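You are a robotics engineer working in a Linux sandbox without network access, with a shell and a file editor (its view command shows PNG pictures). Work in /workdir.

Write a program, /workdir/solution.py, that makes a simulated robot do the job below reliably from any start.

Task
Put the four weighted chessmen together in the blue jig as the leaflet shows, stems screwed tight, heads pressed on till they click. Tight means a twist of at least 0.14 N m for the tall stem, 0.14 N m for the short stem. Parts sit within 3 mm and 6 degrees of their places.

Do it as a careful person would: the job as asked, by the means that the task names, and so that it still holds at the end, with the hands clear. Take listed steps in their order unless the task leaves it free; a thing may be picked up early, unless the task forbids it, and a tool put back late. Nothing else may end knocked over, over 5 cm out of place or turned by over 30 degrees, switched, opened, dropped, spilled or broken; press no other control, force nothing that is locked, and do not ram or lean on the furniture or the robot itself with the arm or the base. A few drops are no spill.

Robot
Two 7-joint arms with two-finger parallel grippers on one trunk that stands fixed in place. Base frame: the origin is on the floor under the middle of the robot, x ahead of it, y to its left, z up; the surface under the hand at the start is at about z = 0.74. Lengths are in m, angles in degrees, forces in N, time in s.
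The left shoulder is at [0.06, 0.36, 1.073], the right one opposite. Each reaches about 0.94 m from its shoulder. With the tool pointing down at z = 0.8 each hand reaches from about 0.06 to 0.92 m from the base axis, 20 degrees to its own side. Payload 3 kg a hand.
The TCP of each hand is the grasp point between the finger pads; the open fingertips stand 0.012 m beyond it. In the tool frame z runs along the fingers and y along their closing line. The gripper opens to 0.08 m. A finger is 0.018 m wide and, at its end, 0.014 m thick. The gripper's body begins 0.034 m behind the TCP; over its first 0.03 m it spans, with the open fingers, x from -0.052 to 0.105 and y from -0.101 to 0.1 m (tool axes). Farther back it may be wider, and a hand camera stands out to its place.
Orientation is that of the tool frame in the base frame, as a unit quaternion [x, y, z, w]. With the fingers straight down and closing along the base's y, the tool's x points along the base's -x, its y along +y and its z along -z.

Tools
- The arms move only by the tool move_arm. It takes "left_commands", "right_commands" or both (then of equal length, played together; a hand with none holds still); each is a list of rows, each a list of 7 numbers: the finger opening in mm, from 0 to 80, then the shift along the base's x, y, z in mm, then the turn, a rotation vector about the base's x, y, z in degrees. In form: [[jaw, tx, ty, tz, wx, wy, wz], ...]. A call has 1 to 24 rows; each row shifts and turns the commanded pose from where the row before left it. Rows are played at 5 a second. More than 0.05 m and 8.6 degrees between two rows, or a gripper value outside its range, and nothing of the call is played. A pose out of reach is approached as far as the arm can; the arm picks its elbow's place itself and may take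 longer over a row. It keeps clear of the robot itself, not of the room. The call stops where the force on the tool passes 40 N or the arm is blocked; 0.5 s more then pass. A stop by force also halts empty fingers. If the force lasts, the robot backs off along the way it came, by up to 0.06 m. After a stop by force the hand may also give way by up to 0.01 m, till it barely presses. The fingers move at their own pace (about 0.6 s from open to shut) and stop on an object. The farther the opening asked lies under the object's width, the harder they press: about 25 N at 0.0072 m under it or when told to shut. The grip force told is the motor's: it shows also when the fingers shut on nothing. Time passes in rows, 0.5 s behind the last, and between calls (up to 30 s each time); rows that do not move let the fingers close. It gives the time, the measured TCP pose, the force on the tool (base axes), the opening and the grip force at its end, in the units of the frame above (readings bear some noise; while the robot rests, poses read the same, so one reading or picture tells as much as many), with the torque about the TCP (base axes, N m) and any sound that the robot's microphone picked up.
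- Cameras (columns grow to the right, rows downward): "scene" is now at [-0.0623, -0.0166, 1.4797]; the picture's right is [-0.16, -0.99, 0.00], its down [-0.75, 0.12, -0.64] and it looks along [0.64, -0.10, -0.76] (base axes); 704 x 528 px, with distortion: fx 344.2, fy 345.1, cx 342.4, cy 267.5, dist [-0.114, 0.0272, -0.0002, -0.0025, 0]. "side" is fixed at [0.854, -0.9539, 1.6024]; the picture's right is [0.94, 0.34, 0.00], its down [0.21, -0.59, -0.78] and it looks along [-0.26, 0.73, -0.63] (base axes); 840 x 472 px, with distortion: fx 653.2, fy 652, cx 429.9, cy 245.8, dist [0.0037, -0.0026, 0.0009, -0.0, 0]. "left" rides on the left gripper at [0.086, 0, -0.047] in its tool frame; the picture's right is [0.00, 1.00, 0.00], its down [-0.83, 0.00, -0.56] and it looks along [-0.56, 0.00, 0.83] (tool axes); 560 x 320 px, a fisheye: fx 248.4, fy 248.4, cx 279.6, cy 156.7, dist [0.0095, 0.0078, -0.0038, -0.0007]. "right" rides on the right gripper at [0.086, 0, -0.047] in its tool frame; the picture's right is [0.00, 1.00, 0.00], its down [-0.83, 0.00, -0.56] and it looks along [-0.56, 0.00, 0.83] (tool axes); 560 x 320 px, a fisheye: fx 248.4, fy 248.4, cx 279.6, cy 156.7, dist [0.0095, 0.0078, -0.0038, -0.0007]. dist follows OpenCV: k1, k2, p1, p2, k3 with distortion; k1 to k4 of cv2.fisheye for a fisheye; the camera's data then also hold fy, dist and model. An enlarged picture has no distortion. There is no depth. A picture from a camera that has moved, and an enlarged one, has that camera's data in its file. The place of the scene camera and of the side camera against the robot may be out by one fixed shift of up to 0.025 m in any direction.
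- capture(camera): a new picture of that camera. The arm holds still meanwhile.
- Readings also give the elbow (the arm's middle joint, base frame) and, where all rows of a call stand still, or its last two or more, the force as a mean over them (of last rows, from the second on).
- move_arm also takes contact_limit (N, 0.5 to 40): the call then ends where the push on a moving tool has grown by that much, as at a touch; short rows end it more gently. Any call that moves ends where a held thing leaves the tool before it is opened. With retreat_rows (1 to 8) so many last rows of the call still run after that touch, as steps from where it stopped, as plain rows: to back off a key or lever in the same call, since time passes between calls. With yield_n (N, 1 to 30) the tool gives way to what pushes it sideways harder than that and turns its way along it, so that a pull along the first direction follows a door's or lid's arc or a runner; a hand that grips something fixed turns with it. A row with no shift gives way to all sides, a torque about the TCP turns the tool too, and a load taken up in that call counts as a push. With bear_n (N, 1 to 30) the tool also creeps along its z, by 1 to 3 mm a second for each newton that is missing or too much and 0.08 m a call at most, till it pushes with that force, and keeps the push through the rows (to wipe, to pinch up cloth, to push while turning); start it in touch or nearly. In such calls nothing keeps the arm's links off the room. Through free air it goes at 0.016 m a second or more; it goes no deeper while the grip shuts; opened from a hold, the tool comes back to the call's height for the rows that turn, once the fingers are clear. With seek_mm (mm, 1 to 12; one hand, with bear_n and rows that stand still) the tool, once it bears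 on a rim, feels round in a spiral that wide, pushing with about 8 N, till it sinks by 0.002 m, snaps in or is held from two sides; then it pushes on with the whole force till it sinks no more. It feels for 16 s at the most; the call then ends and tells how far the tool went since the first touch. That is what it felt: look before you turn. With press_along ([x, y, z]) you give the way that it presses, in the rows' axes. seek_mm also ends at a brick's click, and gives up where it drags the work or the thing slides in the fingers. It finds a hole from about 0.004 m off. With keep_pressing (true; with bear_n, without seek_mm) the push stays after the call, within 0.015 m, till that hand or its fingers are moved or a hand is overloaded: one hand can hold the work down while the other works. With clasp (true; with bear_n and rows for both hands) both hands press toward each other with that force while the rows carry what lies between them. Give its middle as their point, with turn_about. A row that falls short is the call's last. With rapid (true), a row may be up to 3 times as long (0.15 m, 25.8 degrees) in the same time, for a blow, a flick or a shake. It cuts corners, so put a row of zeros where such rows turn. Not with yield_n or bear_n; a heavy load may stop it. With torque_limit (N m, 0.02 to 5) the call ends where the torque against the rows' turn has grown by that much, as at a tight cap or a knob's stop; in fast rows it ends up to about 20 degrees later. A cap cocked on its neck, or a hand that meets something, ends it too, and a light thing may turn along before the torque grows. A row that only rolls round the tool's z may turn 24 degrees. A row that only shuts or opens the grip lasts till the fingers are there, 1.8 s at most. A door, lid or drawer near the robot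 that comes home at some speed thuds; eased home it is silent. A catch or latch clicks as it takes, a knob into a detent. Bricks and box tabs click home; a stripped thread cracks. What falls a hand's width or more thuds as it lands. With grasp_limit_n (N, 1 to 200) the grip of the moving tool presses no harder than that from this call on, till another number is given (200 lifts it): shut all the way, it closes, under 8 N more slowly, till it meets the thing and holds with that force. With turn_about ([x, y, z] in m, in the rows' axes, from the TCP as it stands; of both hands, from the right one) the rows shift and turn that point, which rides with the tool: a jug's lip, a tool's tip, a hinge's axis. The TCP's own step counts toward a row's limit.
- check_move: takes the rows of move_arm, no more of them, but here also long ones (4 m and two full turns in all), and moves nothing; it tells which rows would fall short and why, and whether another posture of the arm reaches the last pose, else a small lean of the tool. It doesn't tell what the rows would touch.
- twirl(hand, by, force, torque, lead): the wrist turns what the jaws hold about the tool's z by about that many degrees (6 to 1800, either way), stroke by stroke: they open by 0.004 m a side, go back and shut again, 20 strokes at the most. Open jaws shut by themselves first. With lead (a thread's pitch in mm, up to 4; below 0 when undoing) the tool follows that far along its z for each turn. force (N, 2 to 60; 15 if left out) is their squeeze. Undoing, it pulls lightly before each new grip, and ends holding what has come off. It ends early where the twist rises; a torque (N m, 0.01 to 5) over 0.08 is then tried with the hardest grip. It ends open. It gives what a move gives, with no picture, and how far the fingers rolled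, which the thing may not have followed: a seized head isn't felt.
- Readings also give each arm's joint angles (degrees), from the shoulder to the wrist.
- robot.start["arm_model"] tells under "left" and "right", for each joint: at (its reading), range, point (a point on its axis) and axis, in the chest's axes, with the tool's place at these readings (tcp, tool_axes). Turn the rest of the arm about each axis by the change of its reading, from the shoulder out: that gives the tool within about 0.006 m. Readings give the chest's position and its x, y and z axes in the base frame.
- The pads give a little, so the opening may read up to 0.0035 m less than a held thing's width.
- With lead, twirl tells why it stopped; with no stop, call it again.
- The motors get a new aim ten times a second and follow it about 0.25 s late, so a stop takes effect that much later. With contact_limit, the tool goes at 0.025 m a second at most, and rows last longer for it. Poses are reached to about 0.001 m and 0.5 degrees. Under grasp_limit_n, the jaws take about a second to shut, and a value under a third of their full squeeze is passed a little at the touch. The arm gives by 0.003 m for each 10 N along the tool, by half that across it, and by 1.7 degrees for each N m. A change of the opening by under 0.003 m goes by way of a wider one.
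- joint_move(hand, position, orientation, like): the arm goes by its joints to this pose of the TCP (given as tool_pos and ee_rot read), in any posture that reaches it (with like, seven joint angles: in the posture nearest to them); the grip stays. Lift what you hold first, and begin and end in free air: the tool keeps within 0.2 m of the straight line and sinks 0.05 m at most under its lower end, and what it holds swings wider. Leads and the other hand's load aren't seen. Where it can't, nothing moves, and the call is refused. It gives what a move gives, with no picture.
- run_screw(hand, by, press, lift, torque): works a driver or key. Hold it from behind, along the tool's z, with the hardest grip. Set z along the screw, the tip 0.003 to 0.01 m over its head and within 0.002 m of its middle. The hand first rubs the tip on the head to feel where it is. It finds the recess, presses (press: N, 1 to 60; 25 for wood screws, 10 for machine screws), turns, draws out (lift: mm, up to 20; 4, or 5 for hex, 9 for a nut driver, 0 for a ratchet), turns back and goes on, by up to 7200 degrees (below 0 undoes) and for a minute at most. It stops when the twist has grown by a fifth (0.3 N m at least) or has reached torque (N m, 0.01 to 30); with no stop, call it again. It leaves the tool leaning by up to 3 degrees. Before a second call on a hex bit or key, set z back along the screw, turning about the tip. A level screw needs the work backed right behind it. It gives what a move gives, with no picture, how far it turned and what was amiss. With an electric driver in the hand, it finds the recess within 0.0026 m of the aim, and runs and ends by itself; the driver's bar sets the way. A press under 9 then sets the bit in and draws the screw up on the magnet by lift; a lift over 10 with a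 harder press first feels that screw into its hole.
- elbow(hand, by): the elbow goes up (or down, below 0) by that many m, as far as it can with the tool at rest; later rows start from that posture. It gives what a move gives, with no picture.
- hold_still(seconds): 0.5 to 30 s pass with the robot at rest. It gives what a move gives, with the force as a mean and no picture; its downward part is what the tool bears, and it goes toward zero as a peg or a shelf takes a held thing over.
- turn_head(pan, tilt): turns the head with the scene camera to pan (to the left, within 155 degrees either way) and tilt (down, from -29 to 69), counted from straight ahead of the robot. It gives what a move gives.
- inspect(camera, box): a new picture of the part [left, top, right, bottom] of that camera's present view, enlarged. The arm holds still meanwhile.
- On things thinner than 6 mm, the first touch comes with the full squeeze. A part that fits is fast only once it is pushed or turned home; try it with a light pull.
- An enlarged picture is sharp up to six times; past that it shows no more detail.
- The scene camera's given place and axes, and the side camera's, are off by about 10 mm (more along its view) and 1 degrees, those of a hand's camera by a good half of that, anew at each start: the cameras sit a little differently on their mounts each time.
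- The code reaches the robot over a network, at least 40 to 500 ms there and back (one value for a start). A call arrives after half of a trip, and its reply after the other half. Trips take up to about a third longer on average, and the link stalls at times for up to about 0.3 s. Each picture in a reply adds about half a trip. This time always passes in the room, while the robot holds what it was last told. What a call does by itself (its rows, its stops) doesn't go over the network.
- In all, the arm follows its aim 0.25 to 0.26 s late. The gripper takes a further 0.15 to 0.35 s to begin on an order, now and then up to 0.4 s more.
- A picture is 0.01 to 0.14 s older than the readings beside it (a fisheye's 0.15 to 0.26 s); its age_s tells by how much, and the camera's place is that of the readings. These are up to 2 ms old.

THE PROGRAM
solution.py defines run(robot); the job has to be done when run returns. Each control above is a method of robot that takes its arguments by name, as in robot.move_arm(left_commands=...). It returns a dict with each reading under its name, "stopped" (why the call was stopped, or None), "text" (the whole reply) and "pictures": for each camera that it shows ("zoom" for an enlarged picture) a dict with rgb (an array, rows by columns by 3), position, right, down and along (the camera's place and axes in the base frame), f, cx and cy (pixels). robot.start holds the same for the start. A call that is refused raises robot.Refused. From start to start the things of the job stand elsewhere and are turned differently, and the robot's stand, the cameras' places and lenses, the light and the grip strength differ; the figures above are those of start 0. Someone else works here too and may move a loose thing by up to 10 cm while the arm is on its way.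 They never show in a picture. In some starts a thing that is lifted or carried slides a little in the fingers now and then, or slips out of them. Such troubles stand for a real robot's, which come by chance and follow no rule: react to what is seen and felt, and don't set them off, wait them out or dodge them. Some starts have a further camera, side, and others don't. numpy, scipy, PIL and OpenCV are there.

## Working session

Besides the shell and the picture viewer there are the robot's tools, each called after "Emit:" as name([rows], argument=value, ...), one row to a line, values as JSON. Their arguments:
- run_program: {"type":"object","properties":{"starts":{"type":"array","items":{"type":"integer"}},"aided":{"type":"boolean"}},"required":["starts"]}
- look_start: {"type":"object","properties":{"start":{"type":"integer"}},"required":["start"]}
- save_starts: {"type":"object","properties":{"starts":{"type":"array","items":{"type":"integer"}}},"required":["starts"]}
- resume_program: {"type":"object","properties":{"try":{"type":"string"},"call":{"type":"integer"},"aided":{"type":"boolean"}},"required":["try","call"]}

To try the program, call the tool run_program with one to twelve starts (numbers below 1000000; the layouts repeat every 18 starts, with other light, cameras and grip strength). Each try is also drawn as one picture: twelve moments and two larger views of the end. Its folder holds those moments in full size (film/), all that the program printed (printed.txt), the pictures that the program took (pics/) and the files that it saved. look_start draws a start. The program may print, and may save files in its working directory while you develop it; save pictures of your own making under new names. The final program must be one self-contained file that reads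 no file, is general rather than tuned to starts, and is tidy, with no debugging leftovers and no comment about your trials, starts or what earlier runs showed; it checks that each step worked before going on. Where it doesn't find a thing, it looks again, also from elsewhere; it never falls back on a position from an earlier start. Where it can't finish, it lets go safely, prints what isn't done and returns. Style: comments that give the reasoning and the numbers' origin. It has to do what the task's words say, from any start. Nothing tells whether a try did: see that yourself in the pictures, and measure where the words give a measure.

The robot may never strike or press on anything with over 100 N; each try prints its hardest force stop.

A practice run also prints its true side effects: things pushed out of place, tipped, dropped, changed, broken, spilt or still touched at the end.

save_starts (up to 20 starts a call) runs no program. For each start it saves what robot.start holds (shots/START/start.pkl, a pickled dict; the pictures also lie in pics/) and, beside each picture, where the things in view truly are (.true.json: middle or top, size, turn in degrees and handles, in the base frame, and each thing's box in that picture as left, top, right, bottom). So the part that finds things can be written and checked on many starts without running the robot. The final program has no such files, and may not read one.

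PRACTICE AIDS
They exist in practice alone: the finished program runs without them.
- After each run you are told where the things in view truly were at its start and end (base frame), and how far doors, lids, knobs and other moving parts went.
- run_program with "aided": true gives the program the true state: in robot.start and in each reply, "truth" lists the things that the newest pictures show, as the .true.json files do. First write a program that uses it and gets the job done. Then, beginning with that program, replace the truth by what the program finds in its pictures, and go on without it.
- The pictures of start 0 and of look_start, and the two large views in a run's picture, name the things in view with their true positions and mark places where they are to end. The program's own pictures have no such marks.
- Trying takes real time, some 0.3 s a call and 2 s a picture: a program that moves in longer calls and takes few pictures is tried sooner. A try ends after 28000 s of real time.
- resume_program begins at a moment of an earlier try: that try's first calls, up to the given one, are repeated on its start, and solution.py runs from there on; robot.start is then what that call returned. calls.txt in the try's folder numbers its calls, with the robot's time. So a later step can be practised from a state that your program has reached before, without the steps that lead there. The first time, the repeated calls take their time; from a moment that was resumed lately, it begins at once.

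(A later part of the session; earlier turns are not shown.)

```bash
cd /workdir/dev/src; cat 27_table.py 30_arm.py
```

```text
# The right shape in the right pose fits with 0.5 to 0.9 of its outline. A like shape, or the right one in a
# wrong pose, reaches 0.55, and anything else 0.35. So a fair fit counts only when all poses have been tried.
CLEAR_FIT, FAIR_FIT, POOR_FIT = 0.6, 0.43, 0.36


class Table:
    """What is known of the table: the jig, the rack, the loose and the seated parts, and the furniture."""

    def __init__(self, jig):
        self.jig, self.rack, self.loose, self.unknown = jig, None, [], []
        self.seated = {name: [] for name in CHESSMEN}
        self.built_over = self.taken = np.zeros(GRID.shape[:2], np.uint8)
        self.furniture = np.zeros((0, 3))

    @property
    def level(self):
        return self.jig.at[2]

    def tone(self, name, stage):
        return 'steel' if CHESSMEN[name][2][stage].role == 'weight' else CHESSMEN[name][1]

    def home(self, name, stage):
        """A part as it sits in the finished chessman. The stem's hollow covers the weight and meets the foot."""
        along, _, kinds = CHESSMEN[name]
        height = POCKET_FLOOR + (0, 14, 14, 14 + kinds[2].height - 9)[stage]
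        return Thing(kinds[stage], self.tone(name, stage), self.jig.place([along, 0, height]), self.jig.axes)

    def unseated(self):
        return [(kinds[stage], self.tone(name, stage)) for name, (_, _, kinds) in CHESSMEN.items()
                for stage in range(len(self.seated[name]), 4)]

    def missing(self):
        wanted = self.unseated()
        for thing in self.loose:
            if (thing.kind, thing.tone) in wanted:
                wanted.remove((thing.kind, thing.tone))
        return wanted

    def floor_at(self, spots):
        """The height that a part would rest on at each of these places."""
        spots = np.c_[np.atleast_2d(spots)[:, :2], np.zeros(len(np.atleast_2d(spots)))]
        height = np.zeros(len(spots))
        if self.rack:
            height[(abs(self.rack.local(spots)[:, :2]) < RACK_PLATE.max(0)[:2]).all(1)] = RACK_PLATE[:, 2].max()
        local = self.jig.local(spots)[:, :2]
        height[((local > JIG.corners.min(0)[:2]) & (local < JIG.corners.max(0)[:2])).all(1)] = JIG.height
        for name, (along, _, kinds) in CHESSMEN.items():
            inside = np.hypot(local[:, 0] - along, local[:, 1]) < kinds[0].grip_width / 2
            height[inside] = POCKET_FLOOR + (14 if self.seated[name] else 0)
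        return self.level + height

    def grounded(self, part):
        """Pictures tell a part's distance poorly; what it rests on tells it well, unless it is perched higher."""
        gap = part.skin[:, 2].min() - self.floor_at(part.centre)[0]
        return Thing(part.kind, part.tone, part.at - UP * gap * (abs(gap) < 3), part.axes, part.score)

    def among_greys(self, spot, within=20):
        """Whether a part at that place is seen against the rack or a seated part, not against wood or jig alone."""
        near = [self.rack] * bool(self.rack) + [stack[0] for stack in self.seated.values() if stack]
        return any(np.linalg.norm(thing.skin[:, :2] - spot[:2], axis=1).min() < within for thing in near)

    def map_furniture(self, views, overview):
        """Whatever is far wider than a part is furniture: the leaflet, the spools and the table's edges."""
        taken = cv2.morphologyEx(not_bare(views, self.jig, 0), cv2.MORPH_CLOSE, disc(8))
        wide = cv2.morphologyEx(taken, cv2.MORPH_OPEN, disc(76))
        wide = cv2.morphologyEx(taken & cv2.dilate(wide, disc(40)), cv2.MORPH_OPEN, disc(32))
        behind = np.maximum.accumulate(wide * (GRID[..., 0] > self.jig.at[0] + 100), axis=0)
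        self.built_over = wide | behind
        # The leaflet leans back by 25 to 30 degrees and is 290 high; the spools rise straight to 75.
        height = np.minimum(np.cumsum(behind, axis=0) * CELL / math.tan(math.radians(22)) + 5, 290) * behind
        on_table = GRID + UP * self.level
        paper = ((overview.sample('warmth', on_table) < 0.35 * overview.wood[0])
                 & (overview.sample('black', on_table) > 0.8 * overview.wood[1])).astype(np.uint8)
        paper = cv2.dilate(cv2.morphologyEx(paper, cv2.MORPH_OPEN, disc(12)), disc(50))
        height = cv2.dilate(np.maximum(height, 75 * behind * (1 - paper)), np.ones((1, 13)))
        lower = cv2.erode(height, np.ones((5, 5)))
        self.furniture = np.vstack([on_table[::2, ::2][((height >= z) & (lower < z + 6))[::2, ::2]] + UP * z
                                    for z in range(2, 285, 6)])

    def find_rack(self, views):
        # Of what stands free on the table, only the rack is this long.
        bar = cv2.morphologyEx(self.taken, cv2.MORPH_OPEN, disc(24))
        count, labels, stats, _ = cv2.connectedComponentsWithStats(bar)
        found = []
        for label in range(1, count):
            centres = GRID[labels == label][::3] + UP * (self.level + RACK.middle)
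            seeing = best_views(views, centres.mean(0))
            if stats[label, 2:4].max() * CELL > 150 and seeing:
                guess = max((best_place(RACK, ['steel'], axes, centres, seeing)[0]
                             for axes in RACK.upright_axes()), key=lambda thing: thing.score)
                found.append(fit(guess, seeing, [5, 5, 0.1, 0.01, 0.01, 5]))
        self.rack = max((rack for rack in found if rack.score > 0.35), key=lambda rack: rack.score, default=self.rack)

    def unexplained(self, width):
        """The patches at least that wide which are neither bare nor covered by a known part."""
        skin = np.vstack([thing.skin for thing in self.parts()] + [np.zeros((1, 3))])
        cells = self.taken.copy()
        cells[self.taken > 0] = cKDTree(skin[:, :2]).query(GRID[self.taken > 0][:, :2])[0] > 5
        return list(patches(cv2.morphologyEx(cells, cv2.MORPH_OPEN, disc(width)))) if self.missing() else []

    def may_be(self, thing, least):
        """Whether a fit scores at least so much, is of a missing part, and lies where there is room for it."""
        return (thing.score > least and (thing.kind, thing.tone) in self.missing()
                and thing.skin[:, 2].min() > self.level - 4 and not any(map(thing.overlaps, self.parts())))

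    def accept(self, found, least):
        for thing in best_first(found):
            if self.may_be(thing, least):
                self.loose.append(thing)

    def take_stock(self, views):
        """Finds the rack and the parts that plainly stand upright in these views of the whole table."""
        taken = (not_bare(views, self.jig, 9) | not_bare(views, self.jig, 20)) & ~cv2.dilate(self.built_over, disc(14))
        self.taken = cv2.morphologyEx(taken, cv2.MORPH_CLOSE, disc(12)) & REACHED
        self.find_rack(views)
        found = [thing for spots in self.unexplained(6) for thing in search_flat(self, spots, views)]
        self.accept(found, CLEAR_FIT)
        return found

    def suspects(self, fits, near):
        """Where the missing parts may be, the likeliest place first: at a doubtful fit, in a patch that nothing
        explains, else on the rack or among the seated parts. `near` is where the hand was at work."""
        places = [(thing.centre[:2], -1000 * thing.score) for thing in fits if self.may_be(thing, FAIR_FIT)]
        places += [(spots.mean(0), 150 * self.among_greys(spots.mean(0), 3)) for spots in self.unexplained(14)]
        places += [(stack[0].at[:2], 150) for stack in self.seated.values() if stack]
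        return [spot for spot, _ in sorted(places, key=lambda place: place[1] + length(place[0] - near[:2]) / 2)]

    def examine(self, spot, views):
        """Searches round a spot for the missing parts in any pose; returns the fits, also the doubtful ones."""
        spots = spot + block(np.arange(-40, 41, CELL), np.arange(-40, 41, CELL), [0])[:, :2]
        found = search_flat(self, spots, views) + search_flat(self, spots, views, fallen=True)
        self.accept(found, CLEAR_FIT + 0.1)
        found += search_askew(self, spots.reshape(41, 41, 2)[::2, ::2].reshape(-1, 2), views)
        self.accept([thing for thing in found if abs(thing.centre[:2] - spot).max() < 45], FAIR_FIT)
        return found

    def relief(self):
        """The height in each cell of the grid of what a dropped part may come to rest on."""
        height = self.floor_at(GRID.reshape(-1, 3)).reshape(GRID.shape[:2])
        points = np.vstack([thing.skin for thing in self.parts()] + [self.jig.place(JIG_TABS) - 4 * UP])
        np.maximum.at(height, cell_of(points), points[:, 2])
        return cv2.erode(cv2.dilate(height, np.ones((2, 2))), np.ones((3, 3)))

    def parts(self):
        return self.loose + [thing for stack in self.seated.values() for thing in stack]

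    def obstacles(self, without=()):
        # A patch that isn't explained may be a part as high as a tall stem.
        unknown = [np.c_[patch, np.full(len(patch), self.level + TALL_STEM.height)] for patch in self.unknown]
        things = [thing.skin for thing in (self.jig, self.rack, *self.parts()) if thing and thing not in without]
        return np.vstack(things + unknown + [self.jig.place(JIG_TABS), self.furniture])


# ---------------------------------------------------------------------------------------------------------
# Moving. The fingers' closing line always stays level, so a pose is five numbers: x, y, z, yaw and lean.

class Trouble(Exception):
    """A step did not go as planned; the job looks again and tries anew."""


class NoWay(Trouble):
    """The arm cannot get to a pose; nothing has moved."""


class Arm:
    """One arm's kinematics, readings and plain moves."""

    def __init__(self, robot, side):
        self.robot, self.side, self.jaw, self.heard_snap = robot, side, 80.0, False
        start = robot.start
        model = start['arm_model'][side]
        chest, origin = np.array(start['chest axes']).T, np.array(start['chest position']) * 1000
        self.zero, self.limits = np.array(model['at']), np.array(model['range'])
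        self.pivots = np.array(model['point']) * 1000 @ chest.T + origin
        self.hinges = np.array(model['axis']) @ chest.T
        self.tip = chest @ model['tcp'] * 1000 + origin, chest @ np.array(model['tool_axes']).T
        self.shoulder = self.pivots[0]
        # The arms are mirror images: the last joint counts the yaw one way on the left, the other on the right.
        self.roll_sign = -np.sign(self.hinges[6] @ self.tip[1][:, 2])
        self.read(start)

    def forward(self, joints):
        """TCP, tool axes and the Jacobian (per radian) at these joint angles."""
        spin, shift, hinges, pivots = np.eye(3), np.zeros(3), [], []
        for hinge, pivot, angle in zip(self.hinges, self.pivots, joints - self.zero):
            hinges.append(spin @ hinge)
            pivots.append(spin @ pivot + shift)
            spin = spin @ turn(hinge * angle)
            shift = pivots[-1] - spin @ pivot
        tcp = spin @ self.tip[0] + shift
        return tcp, spin @ self.tip[1], np.hstack([np.cross(hinges, tcp - np.array(pivots)), hinges]).T

    def wrist(self, pose):
        """The wrist's middle: 207 behind the TCP and 88 beside the tool's axis, toward the shoulder."""
        along = tool_axes(*pose[3:])[:, 2]
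        behind = pose[:3] - 207 * along
        inward = unit((self.shoulder - behind) * [1, 1, 0])
        return behind + 88 * unit(inward - along * (inward @ along))

    def middle_yaw(self, tcp):
        """The tool's yaw at that place with the last joint in the middle of its range."""
        return bearing(tcp - self.shoulder) + self.roll_sign * self.limits[6].mean()

    def unwound(self, pose):
        """The same pose with the one count of its yaw that lies within the last joint's range."""
        middle = self.middle_yaw(pose[:3])
        return np.r_[pose[:3], middle + wrap(pose[3] - middle), pose[4]]

    def posture(self, pose, bend=46.0, spare_roll=25.0):
        """Joint angles for a pose with the elbow straight up (third joint at zero), or None.

        The arm is at full stretch with the elbow at 27 degrees; `bend` keeps it short of that. The last
        joint keeps some of its range in hand, since rows let the arm drift out of this posture."""
        if length(self.wrist(pose) - self.shoulder) > 735:
            return None
        heading, axes = bearing(pose[:3] - self.shoulder), tool_axes(*pose[3:])
        joints = np.array([heading * self.hinges[0, 2], 25, 0, 100, 0, 70, wrap(pose[3] - heading) * self.roll_sign])
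        free, scale = [0, 1, 3, 4, 5, 6], np.array([300, 300, 300, 1, 1, 1])
        for _ in range(25):
            at, axes_at, jacobian = self.forward(joints)
            error = np.r_[pose[:3] - at, np.radians(turn_between(axes_at, axes))] / scale
            if length(error) < 2e-3:
                break
            j = jacobian[:, free] / scale[:, None]
            step = np.degrees(np.linalg.solve(j.T @ j + 1e-4 * np.eye(6), j.T @ error))
            joints[free] += step * min(1.0, 25 / abs(step).max())
        else:
            return None
        middle = self.limits[6].mean()
        joints[6] = middle + wrap(joints[6] - middle)
        spare = np.minimum(joints - self.limits[:, 0], self.limits[:, 1] - joints)
        return joints if spare[:6].min() > 8 and spare[6] > spare_roll and joints[3] > bend else None

    def clockwise_range(self):
        """How far the last joint can still turn the tool clockwise, seen from above."""
        return abs(self.limits[6, int(self.roll_sign < 0)] - self.joints[6])

    def read(self, reply):
        def reading(name):
            return np.array(reply[f'{self.side}_{name}'])
        self.stopped, self.text = reply.get('stopped'), reply.get('text', '')
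        self.heard_snap |= 'snap' in self.text.partition('heard:')[2].partition('\n')[0]
        self.at, self.axes = reading('tool_pos') * 1000, Rotation.from_quat(reading('ee_rot')).as_matrix()
        self.joints, self.opening = reading('joint angles'), float(reading('opening')) * 1000
        self.force, self.torque = reading('wrist_force'), reading('wrist_torque')
        expected = bearing(self.at - self.shoulder) + self.roll_sign * self.joints[6]
        self.pose = np.r_[self.at, expected + wrap(yaw_of(self.axes) - expected), lean_of(self.axes[2])]
        dev_reply(self, reply)  # DEV

    def play(self, rows, **options):
        """Plays rows of (shift, turn); returns why they were stopped, or None."""
        for i in range(0, len(rows), 24):
            batch = [[float(v) for v in (self.jaw, *row)] for row in rows[i:i + 24]]
            self.read(self.robot.move_arm(**{f'{self.side}_commands': batch}, **options))
            if self.stopped:
                break
        return self.stopped

    def follow(self, poses, step=40.0, **options):
        """Moves through free air by straight legs; to be stopped there or to fall short is trouble."""
        rows, at, axes = [], self.at, self.axes
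        for pose in poses:
            to, to_axes = pose[:3], tool_axes(*pose[3:])
            shift, spin = to - at, turn_between(axes, to_axes)
            count = max(1, math.ceil(length(shift) / step), math.ceil(length(spin) / 8.5))
            rows += [np.r_[shift, spin] / count] * count
            at, axes = to, to_axes
        if self.play(rows, **options):
            raise Trouble(f'the {self.side} hand was stopped: {self.stopped}')
        if length(self.at - at) > 12 or length(turn_between(self.axes, axes)) > 4:
            raise Trouble(f'the {self.side} hand fell short of its pose')

    def go_to_height(self, z, step=40.0, **options):
        self.follow([np.r_[self.at[:2], z, self.pose[3:]]], step, **options)

    def settle(self, pose, point=np.zeros(3)):
        """Brings a point of the tool to within 0.4 mm of where it is at that pose.

        The joints stick and slip by about 0.6 mm, so each round takes up only 70 % of the error."""
        axes = tool_axes(*pose[3:])
        for _ in range(8):
            spin, shift = turn_between(self.axes, axes), pose[:3] + (axes - self.axes) @ point - self.at
            if length(spin) < 0.6 and length(shift[:2]) < 0.4 and abs(shift[2]) < 1.0:
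                return
            spin *= 0.7 * (length(spin) > 0.3)
            if self.play([np.r_[0.7 * (shift - (turn(spin) - np.eye(3)) @ self.axes @ point), spin]]):
                raise Trouble(f'the {self.side} hand was stopped: {self.stopped}')

    def rest(self, seconds=0.5):
        self.read(self.robot.hold_still(seconds=seconds))

    def twist(self):
        """A new reading of the torque about the upright axis."""
        self.rest()
        return self.torque[2]

    def set_jaw(self, opening):
        self.jaw = min(80.0, opening)
        self.play([np.zeros(6)])
```

```bash
cd /workdir/dev/src; cat 35_room.py 40_plan.py
```

```text
@functools.lru_cache
def hand_boxes(opening):
    """The hand as boxes (low corner, high corner) in the tool frame, measured in pictures of it.

    The fingertips reach 1.5 farther here than they do, and the bulky parts 4, which keeps them off things."""
    half = opening / 2
    finger = np.array([[(-9, half, -8), (9, half + 15, 13)], [(-11, half, -17), (11, half + 21, -8)],
                       [(-11, half, -35), (11, half + 27, -17)]])
    body, plug = [(-31, -102, -110), (31, 102, -31)], [(-52, -17, -82), (0, 17, -40)]
    camera, flange = [(0, -20, -82), (112, 20, -43)], [(-95, -48, -160), (95, 48, -104)]
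    return np.vstack([finger, np.sort(finger * [1, -1, 1], axis=1), [body, plug, camera, flange]])


WRIST_BOX = np.array([[(-75, -75, -75), (75, 75, 75)]])


class Room:
    """The tops of everything on the table, for finding how low the hand may go."""

    def __init__(self, table, without=()):
        points = table.obstacles(without)
        points = points[np.argsort(-points[:, 2])]
        self.tops = points[np.unique(np.rint(points[:, :2] / 3), axis=0, return_index=True)[1]]
        self.tree, self.level = cKDTree(self.tops[:, :2]), table.level

    def lift_for(self, origin, axes, boxes, margin):
        """How far these boxes, widened by the margin, have to rise to be above everything (below 0: may sink)."""
        middle, half = boxes.mean(1), np.ptp(boxes, axis=1) / 2
        lift = self.level - origin[2] - (middle @ axes[2] - half @ abs(axes[2])).min()
        half = half + [margin, margin, 0]
        span = (abs(middle @ axes[:2].T) + half @ abs(axes[:2].T)).max(0)
        near = self.tops[self.tree.query_ball_point(origin[:2], length(span))]
        # As the boxes rise, each point passes through them on a straight line; it's clear once it has left.
        sink = np.where(abs(axes[2]) < 1e-6, 1e-6, axes[2])
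        passing, stay = ((near - origin) @ axes - middle[:, None]) / sink, (half / abs(sink))[:, None]
        enter, leave = (passing - stay).max(-1), (passing + stay).min(-1)
        return leave[enter < leave].max(initial=lift)

    def lift_needed(self, arm, pose, opening, margin, held=None):
        axes = tool_axes(*pose[3:])
        lift = max(self.lift_for(pose[:3], axes, hand_boxes(round(opening)), margin),
                   self.lift_for(arm.wrist(pose), np.eye(3), WRIST_BOX, margin))
        if held:
            part = held.from_frame(pose[:3], axes)
            lift = max(lift, self.lift_for(part.at, part.axes, part.kind.box, margin))
        return lift

    def pose_cost(self, arm, pose, opening):
        """What it costs, counted in mm of travel, to work at this pose; infinite where it can't be done.

        Near neighbours cost most; then come a stretched arm, a lean and a last joint near its end."""
        joints = arm.posture(pose, bend=36) if self.lift_needed(arm, pose, opening, 3.5) <= 0 else None
        if joints is None:
            return math.inf
        cost = (40 * max(0, 48 - joints[3]) + 2 * max(0, 80 - joints[3]) + 6 * abs(pose[4])
                + max(0, abs(joints[6] - arm.limits[6].mean()) - 90))
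        for margin, crowding in ((6, 400), (9, 150), (14, 50)):
            if self.lift_needed(arm, pose, opening, margin) > 0:
                return cost + crowding
        return cost


class Hand(Arm):
    """An arm with its camera, moving among the things on the table."""

    def __init__(self, robot, side, cameras):
        super().__init__(robot, side)
        self.cameras, self.parked = cameras, False
        self.held = None  # the part in the fingers, in the tool's frame
        self.grip, self.shut_to = None, 0.0  # how it was taken, and the opening then

    def part(self):
        return self.held.from_frame(self.at, self.axes)

    def park(self):
        """Up and out to the side, where the head's camera sees past it; this also resets the arm's posture."""
        if not self.parked:
            pose = np.array([380, math.copysign(480, self.shoulder[1]), 1130, 0, 0])
            # The swing may sink by 50, and the highest thing on the table stands 290 above it.
            inward = self.at[:2] - self.shoulder[:2]
            inward *= min(1.0, 620 / length(inward))
            self.go_to_height(max(self.at[2], 900))
            self.follow([np.r_[self.shoulder[:2] + inward, max(self.at[2], 1000), self.pose[3], 0]])
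            self.read(self.robot.joint_move(
                hand=self.side, position=(pose[:3] / 1000).tolist(), like=self.posture(pose).tolist(),
                orientation=Rotation.from_matrix(tool_axes(0)).as_quat().tolist()))
            self.parked = True

    def routes(self, goal):
        """The ways to a pose: straight, bowed to either side, or turning the tool where the arm is at ease."""
        start, goal = self.pose, self.unwound(goal)
        across = np.r_[about_z(90)[:2, :2] @ unit((goal - start)[:2]), 0, 0, 0]
        yield [start, goal]
        for bow in (60, -60, 130, -130) if self.held else ():
            yield [start, (2 * start + goal) / 3 + bow * across, (start + 2 * goal) / 3 + bow * across, goal]
        at_ease = self.shoulder[:2] + 560 * unit(((start + goal)[:3] / 2 - self.shoulder)[:2])
        middle = np.r_[at_ease, min(start[2], goal[2]), (start[3] + goal[3]) / 2, 0]
        yield [start, np.r_[middle[:3], start[3:]], middle, np.r_[middle[:3], goal[3:]], goal]

    def path_over(self, room, corners):
        """One pose for each row along these corners, each high enough to pass; None if the arm can't follow."""
        stride, margin, gap = (20, 18, 10) if self.held else (36, 28, 22)
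        path = np.vstack([np.linspace(a, b, 1 + math.ceil(max(length((b - a)[:3]) / stride, length((b - a)[3:]) / 8)))
                          for a, b in zip(corners, corners[1:])])
        path = path[np.r_[True, abs(np.diff(path, axis=0)).max(1) > 1e-6]]
        opening = self.opening if self.held else max(self.opening, self.jaw)
        lowest = np.array([pose[2] + room.lift_needed(self, pose, opening, margin, self.held) + gap for pose in path])
        # The arm cuts corners, so it climbs a row early and comes down a row late, by 25 a row.
        rows_apart = abs(np.subtract.outer(*[np.arange(len(path))] * 2))
        lowest = (lowest - 25 * np.maximum(rows_apart - 1, 0)).max(1)
        # A part is carried low, so that it does not fall far if it slips.
        path[:, 2] = lowest if self.held else np.maximum(lowest, path[:, 2])
        path[-1, 2] = max(path[-1, 2], corners[-1][2])
        followed = all(self.posture(pose, bend=33, spare_roll=10) is not None for pose in path[:1:-2])
        return path if followed else None

    def travel(self, room, goal):
        """Goes to the pose, or to as near above it as the things around allow."""
        paths = (path for path in (self.path_over(room, corners) for corners in self.routes(goal)) if path is not None)
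        if self.held:
            path = min(paths, key=lambda p: (p[:, 2] - room.level + 30).sum(), default=None)
        else:
            path = next(paths, None)
        if path is None and not (self.held or self.parked):
            self.park()
            return self.travel(room, goal)
        if path is None:
            raise NoWay(f'the {self.side} hand has no way to {goal.round()}')
        self.parked = False
        if path[0, 2] > self.at[2] + 2:
            self.go_to_height(path[0, 2], 15 if self.held else 30)
        if len(path) > 1 or path[0, 2] < self.at[2] - 2:
            self.follow(path[min(1, len(path) - 1):], 45)

    def descend(self, pose, point=np.zeros(3)):
        """Lines up over the pose and sinks to it, ready to stop at a touch."""
        self.settle(np.r_[pose[:2], self.at[2], pose[3:]], point)
        if self.at[2] > pose[2] + 3:
            self.go_to_height(pose[2] + 1.5, 5, contact_limit=6)
        self.settle(pose, point)

    def touch_down(self, depth):
        """Sinks slowly by that much or till the held part bears on something."""
        count = math.ceil(depth / 2)
        self.play([np.r_[0, 0, -depth / count, 0, 0, 0]] * count, contact_limit=4)
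        self.check_grip()

    def holds(self):
        return self.held is not None and self.opening > self.shut_to - 5

    def check_grip(self):
        if not self.holds():
            raise Trouble(f'the {self.held} has slipped out of the fingers')

    def let_go(self, opening):
        self.set_jaw(opening)
        self.held = None
        if self.opening < self.jaw - 2:
            self.rest()

    def leave(self, opening):
        """Lets go and rises clear by 28 to 40; after a push the arm's aim lies up to 12 lower than the hand."""
        self.let_go(opening)
        if self.play([np.r_[0, 0, 10, 0, 0, 0]] * 4):
            raise Trouble(f'the {self.side} hand was stopped: {self.stopped}')

    def viewpoint(self, target, yaw, lean, distance):
        """The pose from which the camera looks straight at the target from that far."""
        return np.r_[target - tool_axes(yaw, lean) @ (CAMERA_PLACE + distance * CAMERA_ALONG), yaw, lean]

    def look(self, thing=None):
        """The camera's whole picture and, for a thing, an enlarged one. Pictures lag, so the arm rests first."""
        self.rest()
        whole = self.cameras.capture(self.side)
        if thing is None:
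            return whole
        reach = max(thing.kind.radius, thing.kind.height / 2) + 14
        return whole, self.cameras.enlarge(whole, thing.place(UP * thing.kind.height / 2) + block(*[(-reach, reach)] * 3) / 1.3)


# ---------------------------------------------------------------------------------------------------------
# Planning: which hand takes a part, how, and where it puts it.

class Grip:
    """A way to take a part: the tool's pose, the part as it will lie in the tool, and the fingers' openings.

    A makeshift grip has a `hold`: a height on the part's axis, and that point's x and z in the tool."""

    def __init__(self, hand, part, yaw, lean, hold=None):
        kind, axes, skin = part.kind, tool_axes(yaw, lean), part.skin
        band, aside, depth = hold or (kind.band, 0, kind.grip_at - kind.band)
        tcp = part.place(UP * band) - axes @ [aside, 0, depth]
        # The pads reach 11.5 beyond the TCP and 9 to each side; they stay 2.5 over what the part rests on.
        tips = tcp[2] + 11.5 * axes[2, 2] - 9 * abs(axes[2, 0])
        rise = max(0.0, skin[:, 2].min() + 2.5 - tips)
        tcp[2] += rise
        x, y, z = ((skin - tcp) @ axes).T
        self.width = 2 * abs(y[(abs(x) < 9) & (z > -8) & (z < 11.5)]).max(initial=0)
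        self.opening = min(80.0, 2 * abs(y[skin[:, 2] > tips + rise - 1]).max(initial=0) + (9 if hold else 15))
        self.hand, self.pose, self.held = hand, np.r_[tcp, yaw, lean], part.in_frame(tcp, axes)
        self.hold, self.cost = hold, math.inf

    def is_firm(self):
        """Whether the pads meet the part opposite each other and with their faces, and nothing else meets it."""
        if not self.hold:
            return self.width > 10 and abs(self.held.axes[1, 2]) < 0.22
        x, y, z = self.held.skin.T
        inner, outer = (abs(x) < 7.5) & (z > -6) & (z < 9.5), (abs(x) < 10) & (z < 13)
        if z.min() < -30 or not inner.any():
            return False
        contacts = []
        for side in (y, -y):
            touching = inner & (side > side[outer].max() - 1)
            if not touching.any():
                return False
            contacts.append(np.c_[x, side, z][touching].mean(0))
        return length(np.subtract(*contacts)) < 0.2 * self.width and self.opening < 80


def is_upright(part):
    """Up to about 25 degrees a part either falls back on its underside or leans on something."""
    return part.tilt < 25


def grips(room, hand, part, lean, hold=None):
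    """The grips at that lean that the hand can take, the cheapest first."""
    across = bearing(part.axes[:, 2]) + np.arange(0, 360, 15 if hold else 180)
    if hold or 25 <= part.tilt < 160:
        yaws = across
    else:
        yaws = part.yaw + np.arange(0, 360, 60 if part.kind.role == 'foot' else 15)
    found = [Grip(hand, part, yaw, lean, hold) for yaw in yaws]
    for grip in filter(Grip.is_firm, found):
        grip.cost = room.pose_cost(hand, grip.pose, grip.opening) + 40 * hand.parked
    return sorted((grip for grip in found if grip.cost < math.inf), key=lambda grip: grip.cost)


def makeshift_grips(room, hand, part, lean):
    """For a part that has fallen where its usual grips are barred: by either end, off the pads' middle, or
    with their very tips."""
    kind = part.kind
    for aside, band, depth in itertools.product((0, 5, -5), (kind.band, kind.height - 6, 3, kind.height / 2), (3, 8)):
        found = grips(room, hand, part, lean, (band, aside, depth))
        if found:
            return found
    return []


def best_placing(room, grip, target, at_home):
    """The cost and the tool's pose for putting the gripped part at the target. On the table the part may be
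    turned as suits the arm; at home in the jig only as far as it looks the same."""
    hand, held = grip.hand, grip.held
    lean = lean_of(held.axes[:, 2])
    if grip.hold:
        # The part is put down as it lay and left to settle.
        ways = [(grip.pose[3] + spin, grip.pose[4]) for spin in range(0, 360, 30)]
    elif is_upright(target):
        yaw = target.yaw - bearing(tool_axes(0, lean) @ held.axes[:, 0])
        ways = [(yaw + spin, lean) for spin in range(0, 360, at_home and held.kind.period or 15)]
    else:
        yaw = bearing(target.axes[:, 2])
        ways = [(yaw, wrap(lean - target.tilt)), (yaw + 180, wrap(lean + target.tilt))]
    # The hand can't lie flat on the table; a fallen part is raised as far as it can be and tips the rest itself.
    rest = held.kind.safe_tilt if is_upright(target) else 15
    ways = [(yaw, lean - math.copysign(short, lean), short) for short in (0, rest / 2, rest) for yaw, lean in ways
            if not short or abs(lean) > 45 and not (at_home or grip.hold)]
    best = math.inf, None
    for yaw, lean, short in ways:
        axes = tool_axes(yaw, lean)
        centre = target.centre + UP * (held.kind.rest_height(axes @ held.axes) - held.kind.rest_height(target.axes))
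        pose = hand.unwound(np.r_[centre - axes @ held.centre, yaw, lean])
        cost = 0.4 * abs(pose[3] - hand.unwound(grip.pose)[3]) + 300 * short / rest
        if at_home and held.kind.role == 'stem':
            # The first clockwise turn of the screw is made with this same grip.
            cost += 3 * max(0, hand.middle_yaw(pose[:3]) + 10 - pose[3])
        if cost + 6 * abs(lean) < best[0] and abs(lean) < 75:
            if not at_home:
                # Where the hand would touch the table first, the part may be let go up to 6 above it.
                drop = max(0.0, room.lift_needed(hand, pose, grip.opening, 14) + 0.01)
                pose[2] += drop
                cost += 40 * drop if drop < 6 else math.inf
            if cost < best[0]:
                best = min(best, (cost + room.pose_cost(hand, pose, grip.opening), pose), key=lambda way: way[0])
    return best


class Planner:
    """Plans one move of a part at a time: home to the jig if it can, else to a better place on the table."""

    def __init__(self, table, hands):
        self.table, self.hands = table, hands

    def next_move(self, part, home):
        """The part to move now, its grip and its target, or None. It may be another part, which is in the way."""
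        room = Room(self.table, without=[part])
        in_the_way = [other for other in self.table.loose
                      if other is not part and np.hypot(*(other.skin - home.at)[:, :2].T).min() < home.kind.radius + 3]
        if in_the_way:
            return self.out_of_the_way(in_the_way[0], home.at)
        able = self.able_hands(room, home)
        if not able:
            return self.make_room(part, home.at, [lambda room: self.able_hands(room, home)])
        if part.tilt < 4:
            moves = [(grip.cost + best_placing(room, grip, home, True)[0], grip)
                     for hand in able for grip in grips(room, hand, part, 0)[:8]]
            cost, grip = min(moves, key=lambda move: move[0], default=(math.inf, None))
            if cost < 700:
                return part, grip, home
        return self.make_room(part, part.at, [
            functools.partial(self.to_table, part=part, next_hands=able, toward=home.at, choose=choose)
            for choose in (grips, makeshift_grips)])

    def able_hands(self, room, home):
        """The hands that can put the part home straight from above, with ease if there are such."""
        costs = [best_placing(room, Grip(hand, home, home.yaw, 0), home, True)[0] for hand in self.hands]
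        return [hand for hand, cost in zip(self.hands, costs) if cost < min(costs) + 250]

    def make_room(self, part, place, plans):
        """The move of the first plan that works, or else of a neighbour of that place which alone bars it.
        Where no single neighbour is to blame, the nearest one goes."""
        others = sorted((other for other in self.table.loose if other is not part and length(other.at - place) < 220),
                        key=lambda other: length(other.at - place) - other.kind.height)[:4]
        for plan in plans:
            move = plan(Room(self.table, without=[part]))
            for other in others:
                if not move and plan(Room(self.table, without=[part, other])):
                    move = self.out_of_the_way(other, place)
            if move:
                return move
        return next(filter(None, (self.out_of_the_way(other, place) for other in others)), None)

    def out_of_the_way(self, part, place):
        room = Room(self.table, without=[part])
        return (self.to_table(room, part, self.hands, part.at, grips, place)
                or self.to_table(room, part, self.hands, part.at, makeshift_grips, place))

    def free_spots(self, room, part, next_hands, toward, clear_of):
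        """Bare places on the table that one of the next hands reaches with ease, the handiest first."""
        bare = cv2.dilate(self.table.built_over, disc(160)) == 0
        spots = (GRID + UP * self.table.level)[::12, ::12][bare[::12, ::12]]
        reach = np.array([np.hypot(*(spots - hand.shoulder)[:, :2].T) for hand in next_hands])
        gap = room.tree.query(spots[:, :2])[0] - part.kind.radius
        # Parts lie from 340 ahead and within 520 to either side, so the table's edges are farther out.
        good = ((reach > 500) & (reach < 720)).any(0) & (gap > 30) & (spots[:, 0] > 400) & (abs(spots[:, 1]) < 480)
        if clear_of is not None:
            good &= np.linalg.norm(spots - clear_of, axis=1) > 160
        cost = (np.linalg.norm(spots - part.at, axis=1) + np.linalg.norm(spots - toward, axis=1)
                - 4 * np.minimum(gap, 100))
        chosen = []
        for spot in spots[good][np.argsort(cost[good])]:
            if len(chosen) < 6 and all(length(spot - other) > 70 for other in chosen):
                chosen.append(spot)
        return chosen

    def to_table(self, room, part, next_hands, toward, choose, clear_of=None):
        """A move to a free spot, where the part stands upright. A fallen part that can't be stood up at once is
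        laid there with its top toward the arm, which suits the next move."""
        kind = part.kind
        spots = self.free_spots(room, part, next_hands, toward, clear_of)

        @functools.cache
        def by_lean(lean):
            return [grip for hand in self.hands for grip in choose(room, hand, part, lean)[:3]]

        for standing in (True,) if is_upright(part) else (True, False):
            best = math.inf, None
            for lean in 0, 8, -8, 16, -16, 22, -22, 26, -26, 32, -32, 40, -40, 46, -46:
                for grip in by_lean(lean) if 6 * abs(lean) < best[0] else ():
                    for rank, spot in enumerate(spots):
                        axes = np.eye(3) if standing else about_z(bearing(grip.hand.shoulder - spot)) @ kind.fallen_axes()[0]
                        target = part.moved(spot - UP * (kind.corners @ axes[2]).min(), axes)
                        cost = grip.cost + 40 * rank
                        if cost < best[0]:
                            cost += best_placing(room, grip, target, False)[0]
                        if cost < best[0]:
                            best = cost, (part, grip, target)
            if best[1]:
                return best[1]
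        return None
```

```bash
cd /workdir/dev/src; sed -n 1,260p 50_job.py
```

```text
# ---------------------------------------------------------------------------------------------------------
# Looking round and handling parts

TABLE_HEIGHT = 740.0  # as the task gives it; the calibration refines it


class Handler:
    """Finds the parts, takes them and puts them down."""

    def __init__(self, robot):
        self.robot, self.cameras, self.table = robot, Cameras(robot), None
        self.hands = [Hand(robot, side, self.cameras) for side in ('left', 'right')]
        self.close_views, self.surveys = [], 0
        self.in_doubt = True  # whether the loose parts need a new survey
        self.last_at_work = np.array([600.0, 0, TABLE_HEIGHT])

    def use(self, hand):
        """Only one hand is over the table at a time."""
        for other in self.hands:
            if other is not hand:
                other.park()

    def nearer_hand(self, spot):
        return min(self.hands, key=lambda hand: length(spot - hand.shoulder))

    def look_from_head(self):
        """The jig's rough place and a picture of the whole table."""
        self.use(None)
        for pan, tilt in ((0, 42), (20, 48), (-20, 48)):
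            self.robot.turn_head(pan=pan, tilt=tilt)
            self.robot.hold_still(seconds=0.5)
            overview = self.cameras.capture('scene')
            jig = self.table.jig if self.table else spot_jig(overview, TABLE_HEIGHT)
            if jig:
                return jig, overview
        raise Trouble('the blue jig is not in sight')

    def look_from(self, hand, poses):
        """Pictures from poses that are all well above the parts."""
        self.use(hand)
        views = []
        for pose in poses:
            if hand.posture(pose) is not None:
                hand.parked = False
                hand.follow(np.linspace(hand.pose, hand.unwound(pose), 6)[1:])
                views.append(hand.look())
        return views

    def sweep_poses(self, hand):
        """Five views that cover the hand's half of the table from 300 above it; each survey turns them anew."""
        side, yaw = np.sign(hand.shoulder[1]), (0, 30, -30)[self.surveys % 3]
        return [np.array([x, side * y, 1050, yaw, lean]) for x, y, lean in
                ((640, 130, -15), (660, 260, 10), (680, 380, -5), (420, 400, -10), (420, 130, -10))]

    def calibration_poses(self, hand, jig):
        """Views of the jig with the wrist turned all ways, from about as near as the parts will be looked at."""
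        target = jig.place([math.copysign(45, hand.shoulder[1]), 0, JIG.height])
        middle, heading = hand.middle_yaw(target), bearing(target - hand.shoulder)
        level = [hand.viewpoint(target, middle + spin, 0, 190 + 50 * (i % 2))
                 for i, spin in enumerate(np.linspace(-130, 130, 7) * hand.roll_sign)]
        return [hand.viewpoint(target, heading, -25, 260)] + level + [hand.viewpoint(target, heading, 15, 290)]

    def survey(self, known=()):
        """Finds all loose parts anew; the first time also the jig, the furniture and the cameras' true places."""
        jig, overview = self.look_from_head()
        views = [self.cameras.enlarge(overview, block((x, x + 340), (y, y + 300), (TABLE_HEIGHT, TABLE_HEIGHT + 40)))
                 for x in (300, 620) for y in (-600, -300, 0, 300)]
        of_jig = []
        for hand in self.hands:
            views += self.look_from(hand, self.sweep_poses(hand))
            if not self.table:
                of_jig += self.look_from(hand, self.calibration_poses(hand, jig))
        self.surveys += 1
        if not self.table:
            jig = calibrate(jig, views + of_jig, self.cameras.mounts)
            note('jig', jig.at, jig.yaw, jig.score, self.cameras.mounts)  # DEV
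            if jig.score < 0.5:
                raise Trouble('the cameras do not agree on the jig')
            for view in [overview] + views:
                view.correct(self.cameras.mounts[view.camera])
            self.table = Table(jig)
            self.table.map_furniture(views, overview)
        self.table.loose, views, self.close_views = list(known), views + self.close_views, []
        self.look_for_the_rest(views, self.table.take_stock(views))
        self.in_doubt = False

    def look_for_the_rest(self, views, fits):
        """Looks from three sides at each place where a missing part may be; at last it takes doubtful fits too."""
        table, examined = self.table, []
        for _ in range(12):
            dev_stock(self)  # DEV
            table.unknown = table.unexplained(14)
            spots = [spot for spot in table.suspects(fits, self.last_at_work)
                     if all(length(spot - other) > 20 for other in examined)]
            if not table.missing() or not spots:
                break
            examined.append(spots[0])
            near = [view for spin in (0, 100, -100)
                    for view in self.look_closer(np.r_[spots[0], table.level + 15], spin)]
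            fits += table.examine(spots[0], near + views)
            dev_examined(self, spots[0], len(near), fits)  # DEV
        table.accept(fits, POOR_FIT)
        table.unknown = table.unexplained(14)
        dev_stock(self)  # DEV

    def look_closer(self, spot, spin):
        """A near view of a spot, from the side that is turned by `spin` from the nearer arm's own."""
        hand = self.nearer_hand(spot)
        for lean, distance in ((0, 200), (15, 240), (25, 320), (-15, 240)):
            pose = hand.viewpoint(spot, bearing(spot - hand.shoulder) + spin, lean, distance)
            if hand.posture(pose) is not None:
                self.use(hand)
                with contextlib.suppress(NoWay):
                    hand.travel(Room(self.table), pose)
                    return [self.cameras.enlarge(hand.look(), spot + block((-60, 60), (-60, 60), (-15, 30)))]
        return []

    def check_unmoved(self, view, busy_with=None):
        for part in self.table.loose:
            if part is not busy_with and has_gone(part, view):
                raise Trouble(f'the {part} is no longer where it was')

    def look_at(self, thing, grip):
        """Looks at a thing from 75 back along the tool from the pose that grips it, clear of the fingers."""
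        hand, pose = grip.hand, grip.pose
        self.use(hand)
        hand.jaw = grip.opening
        hand.travel(Room(self.table), np.r_[pose[:3] - 75 * tool_axes(*pose[3:])[:, 2], pose[3:]])
        return hand.look(thing)

    def locate(self, part, grip):
        """Fits the part in a close picture, right before it is taken."""
        whole, close = self.look_at(part, grip)
        self.close_views = [close]
        self.check_unmoved(whole, part)
        tip = 0.2 if part.tilt < 6 else 5
        spin = 10 if part.kind.period or not is_upright(part) else 0.1
        if part.tilt < 3:
            part = self.table.grounded(part.moved(axes=about_z(part.yaw)))
        found = fit(part, [close], [4, 4, 0.1 if part.tilt < 3 else 0.5, tip, tip, spin], (6, 3, 1.5, 1),
                    greys=self.table.among_greys(part.centre))
        dev_fit('locate', part, found, close)  # DEV
        if found.score < 0.4 or not tone_fits(found, [close]):
            raise Trouble(f'the {part} is not where it was seen')
        if found.kind.role == 'head' and found.tilt < 3:
            found = read_turn(found, close) or found
        return self.table.grounded(found)

    def close_on(self, part, grip):
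        hand = grip.hand
        hand.jaw = grip.opening
        hand.travel(Room(self.table), grip.pose)
        hand.descend(grip.pose)
        self.close_views = []
        hand.set_jaw(0)
        note('gripped', str(part), 'width', grip.width, 'opening', hand.opening)  # DEV
        # The pads give by up to 3.5, and a hexagon taken by its corners may settle on its flats.
        if not max(3, min(grip.width, part.kind.grip_width) - 5) < hand.opening < grip.width + 3:
            hand.set_jaw(grip.opening)
            raise Trouble(f'the fingers did not find the {part}')

    def grasp(self, part, grip):
        self.close_on(part, grip)
        self.table.loose.remove(part)
        hand = grip.hand
        hand.held = part.in_frame(hand.at, hand.axes)
        if not grip.hold:
            # Closing, the fingers have squared the part and pushed it into their middle.
            band = hand.held.place(UP * part.kind.band) * [1, 0, 1]
            axis = hand.held.axes[:, 2]
            axes = swing(axis, axis * [1, 0, 1]) @ hand.held.axes
            hand.held = part.moved(band - axes[:, 2] * part.kind.band, axes)
        hand.grip, hand.shut_to, hand.heard_snap = grip, hand.opening, False

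    def look_in_hand(self, hand):
        """Whether the part has moved in the fingers; if so, its pose there is corrected.

        Its weight makes it slide down. A shift toward the camera or a swing is harder to see and needs a far
        better fit to be believed. After a slide of 7 a foot or a weight would have left the pads."""
        expected = hand.part()
        view = hand.look(expected)[1]
        hand.check_grip()
        believed = expected
        score = fit(expected, [view], [0.5, 0.2, 0.5, 0.3, 0.3, 0.3], (1, 1), hand.axes, greys=True).score
        for slack, margin in (([0.05, 0.2, 3, 0.1, 0.1, 0.1], 0.08), ([3, 0.2, 3, 0.1, 5, 0.1], 0.15)):
            fits = [fit(expected.moved(expected.at - UP * slid), [view], slack, (4, 2, 1, 1), hand.axes, greys=True)
                    for slid in (0, 5)]
            for found in sorted(fits, key=lambda thing: -thing.score):
                if found.score > max(score + margin, 0.5) and length(found.centre - expected.centre) < 7.5:
                    believed, score = found, found.score
        dev_fit('in hand', expected, Thing(believed.kind, believed.tone, believed.at, believed.axes, score), view, hand)  # DEV
        hand.held = believed.in_frame(hand.at, hand.axes)
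        return believed is not expected

    def carry(self, hand, target, at_home):
        """Carries the held part to just above the target; returns the pose that puts it there."""
        room = Room(self.table)
        for first_look in (True, False):
            hand.grip.held = hand.held
            # The grip may have come out 2 lower than planned; that is within the hand's margins.
            pose = best_placing(room, hand.grip, target.moved(target.at + 2 * UP), at_home)[1]
            if pose is None:
                raise Trouble(f'there is no room to put the {target} down')
            pose[2] -= 2
            hand.travel(room, pose)
            hand.check_grip()
            if not (first_look and self.look_in_hand(hand)):
                return pose

    def set_down(self, hand, target):
        pose, opening = self.carry(hand, target, False), hand.grip.opening
        hand.settle(np.r_[pose[:2], hand.at[2], pose[3:]])
        hand.touch_down(hand.at[2] - pose[2] + min(2.5, -Room(self.table).lift_needed(hand, pose, opening, 0)))
        part = hand.part()
        hand.leave(opening)
        if hand.grip.hold:
            self.last_at_work = hand.at
            self.survey()
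        else:
            # It settles by tipping about its lowest point.
            low, spin = min(part.skin, key=lambda point: point[2]), swing(part.axes[:, 2], target.axes[:, 2])
            part = part.moved(low + spin @ (part.at - low), spin @ part.axes)
            self.table.loose.append(part.moved(part.at - UP * (part.skin[:, 2].min() - self.table.level)))

    def fetch(self, home):
        """Takes a part for that home, after whatever moves on the table are needed; returns the hand."""
        planner = Planner(self.table, self.hands)
        for _ in range(8):
            alike = [part for part in self.table.loose if part.kind is home.kind and part.tone == home.tone]
            if not alike:
                raise Trouble(f'no {home} is to be seen')
            self.check_unmoved(self.cameras.capture('scene'))
            move = planner.next_move(min(alike, key=lambda part: length(part.at - home.at)), home)
            if not move:
                raise Trouble(f'no hand can bring the {home} to its place')
            part, grip, target = move
            note('move', str(part), part.at, grip.hand.side, grip.pose, grip.hold, 'tilt', part.tilt, 'cost', grip.cost, 'to', target.at, target.tilt)  # DEV
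            found = self.locate(part, grip)
            self.table.loose[self.table.loose.index(part)] = found
            exact = min(grips(Room(self.table, without=[found]), grip.hand, found, grip.pose[4], grip.hold),
                        key=lambda other: other.cost + 8 * abs(wrap(other.pose[3] - grip.pose[3])), default=None)
            if exact and length(found.centre - part.centre) < 5:
                self.grasp(found, exact)
                if target is home:
                    return grip.hand
                self.set_down(grip.hand, target)
        raise Trouble(f'the {home} could not be brought within reach')

    def put_away(self, hand):
        """Puts the held part down on a free spot or, failing that, lowers it where it is."""
        part, hand.grip.held = hand.part(), hand.held
        move = Planner(self.table, self.hands).to_table(
            Room(self.table), part, [hand], part.at, lambda room, by, part, lean: [hand.grip] * (by is hand and not lean))
        with contextlib.suppress(Trouble):
            if move:
                self.set_down(hand, move[2])
        if hand.holds():
            hand.touch_down(max(1.0, hand.part().skin[:, 2].min() - self.table.level))
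```

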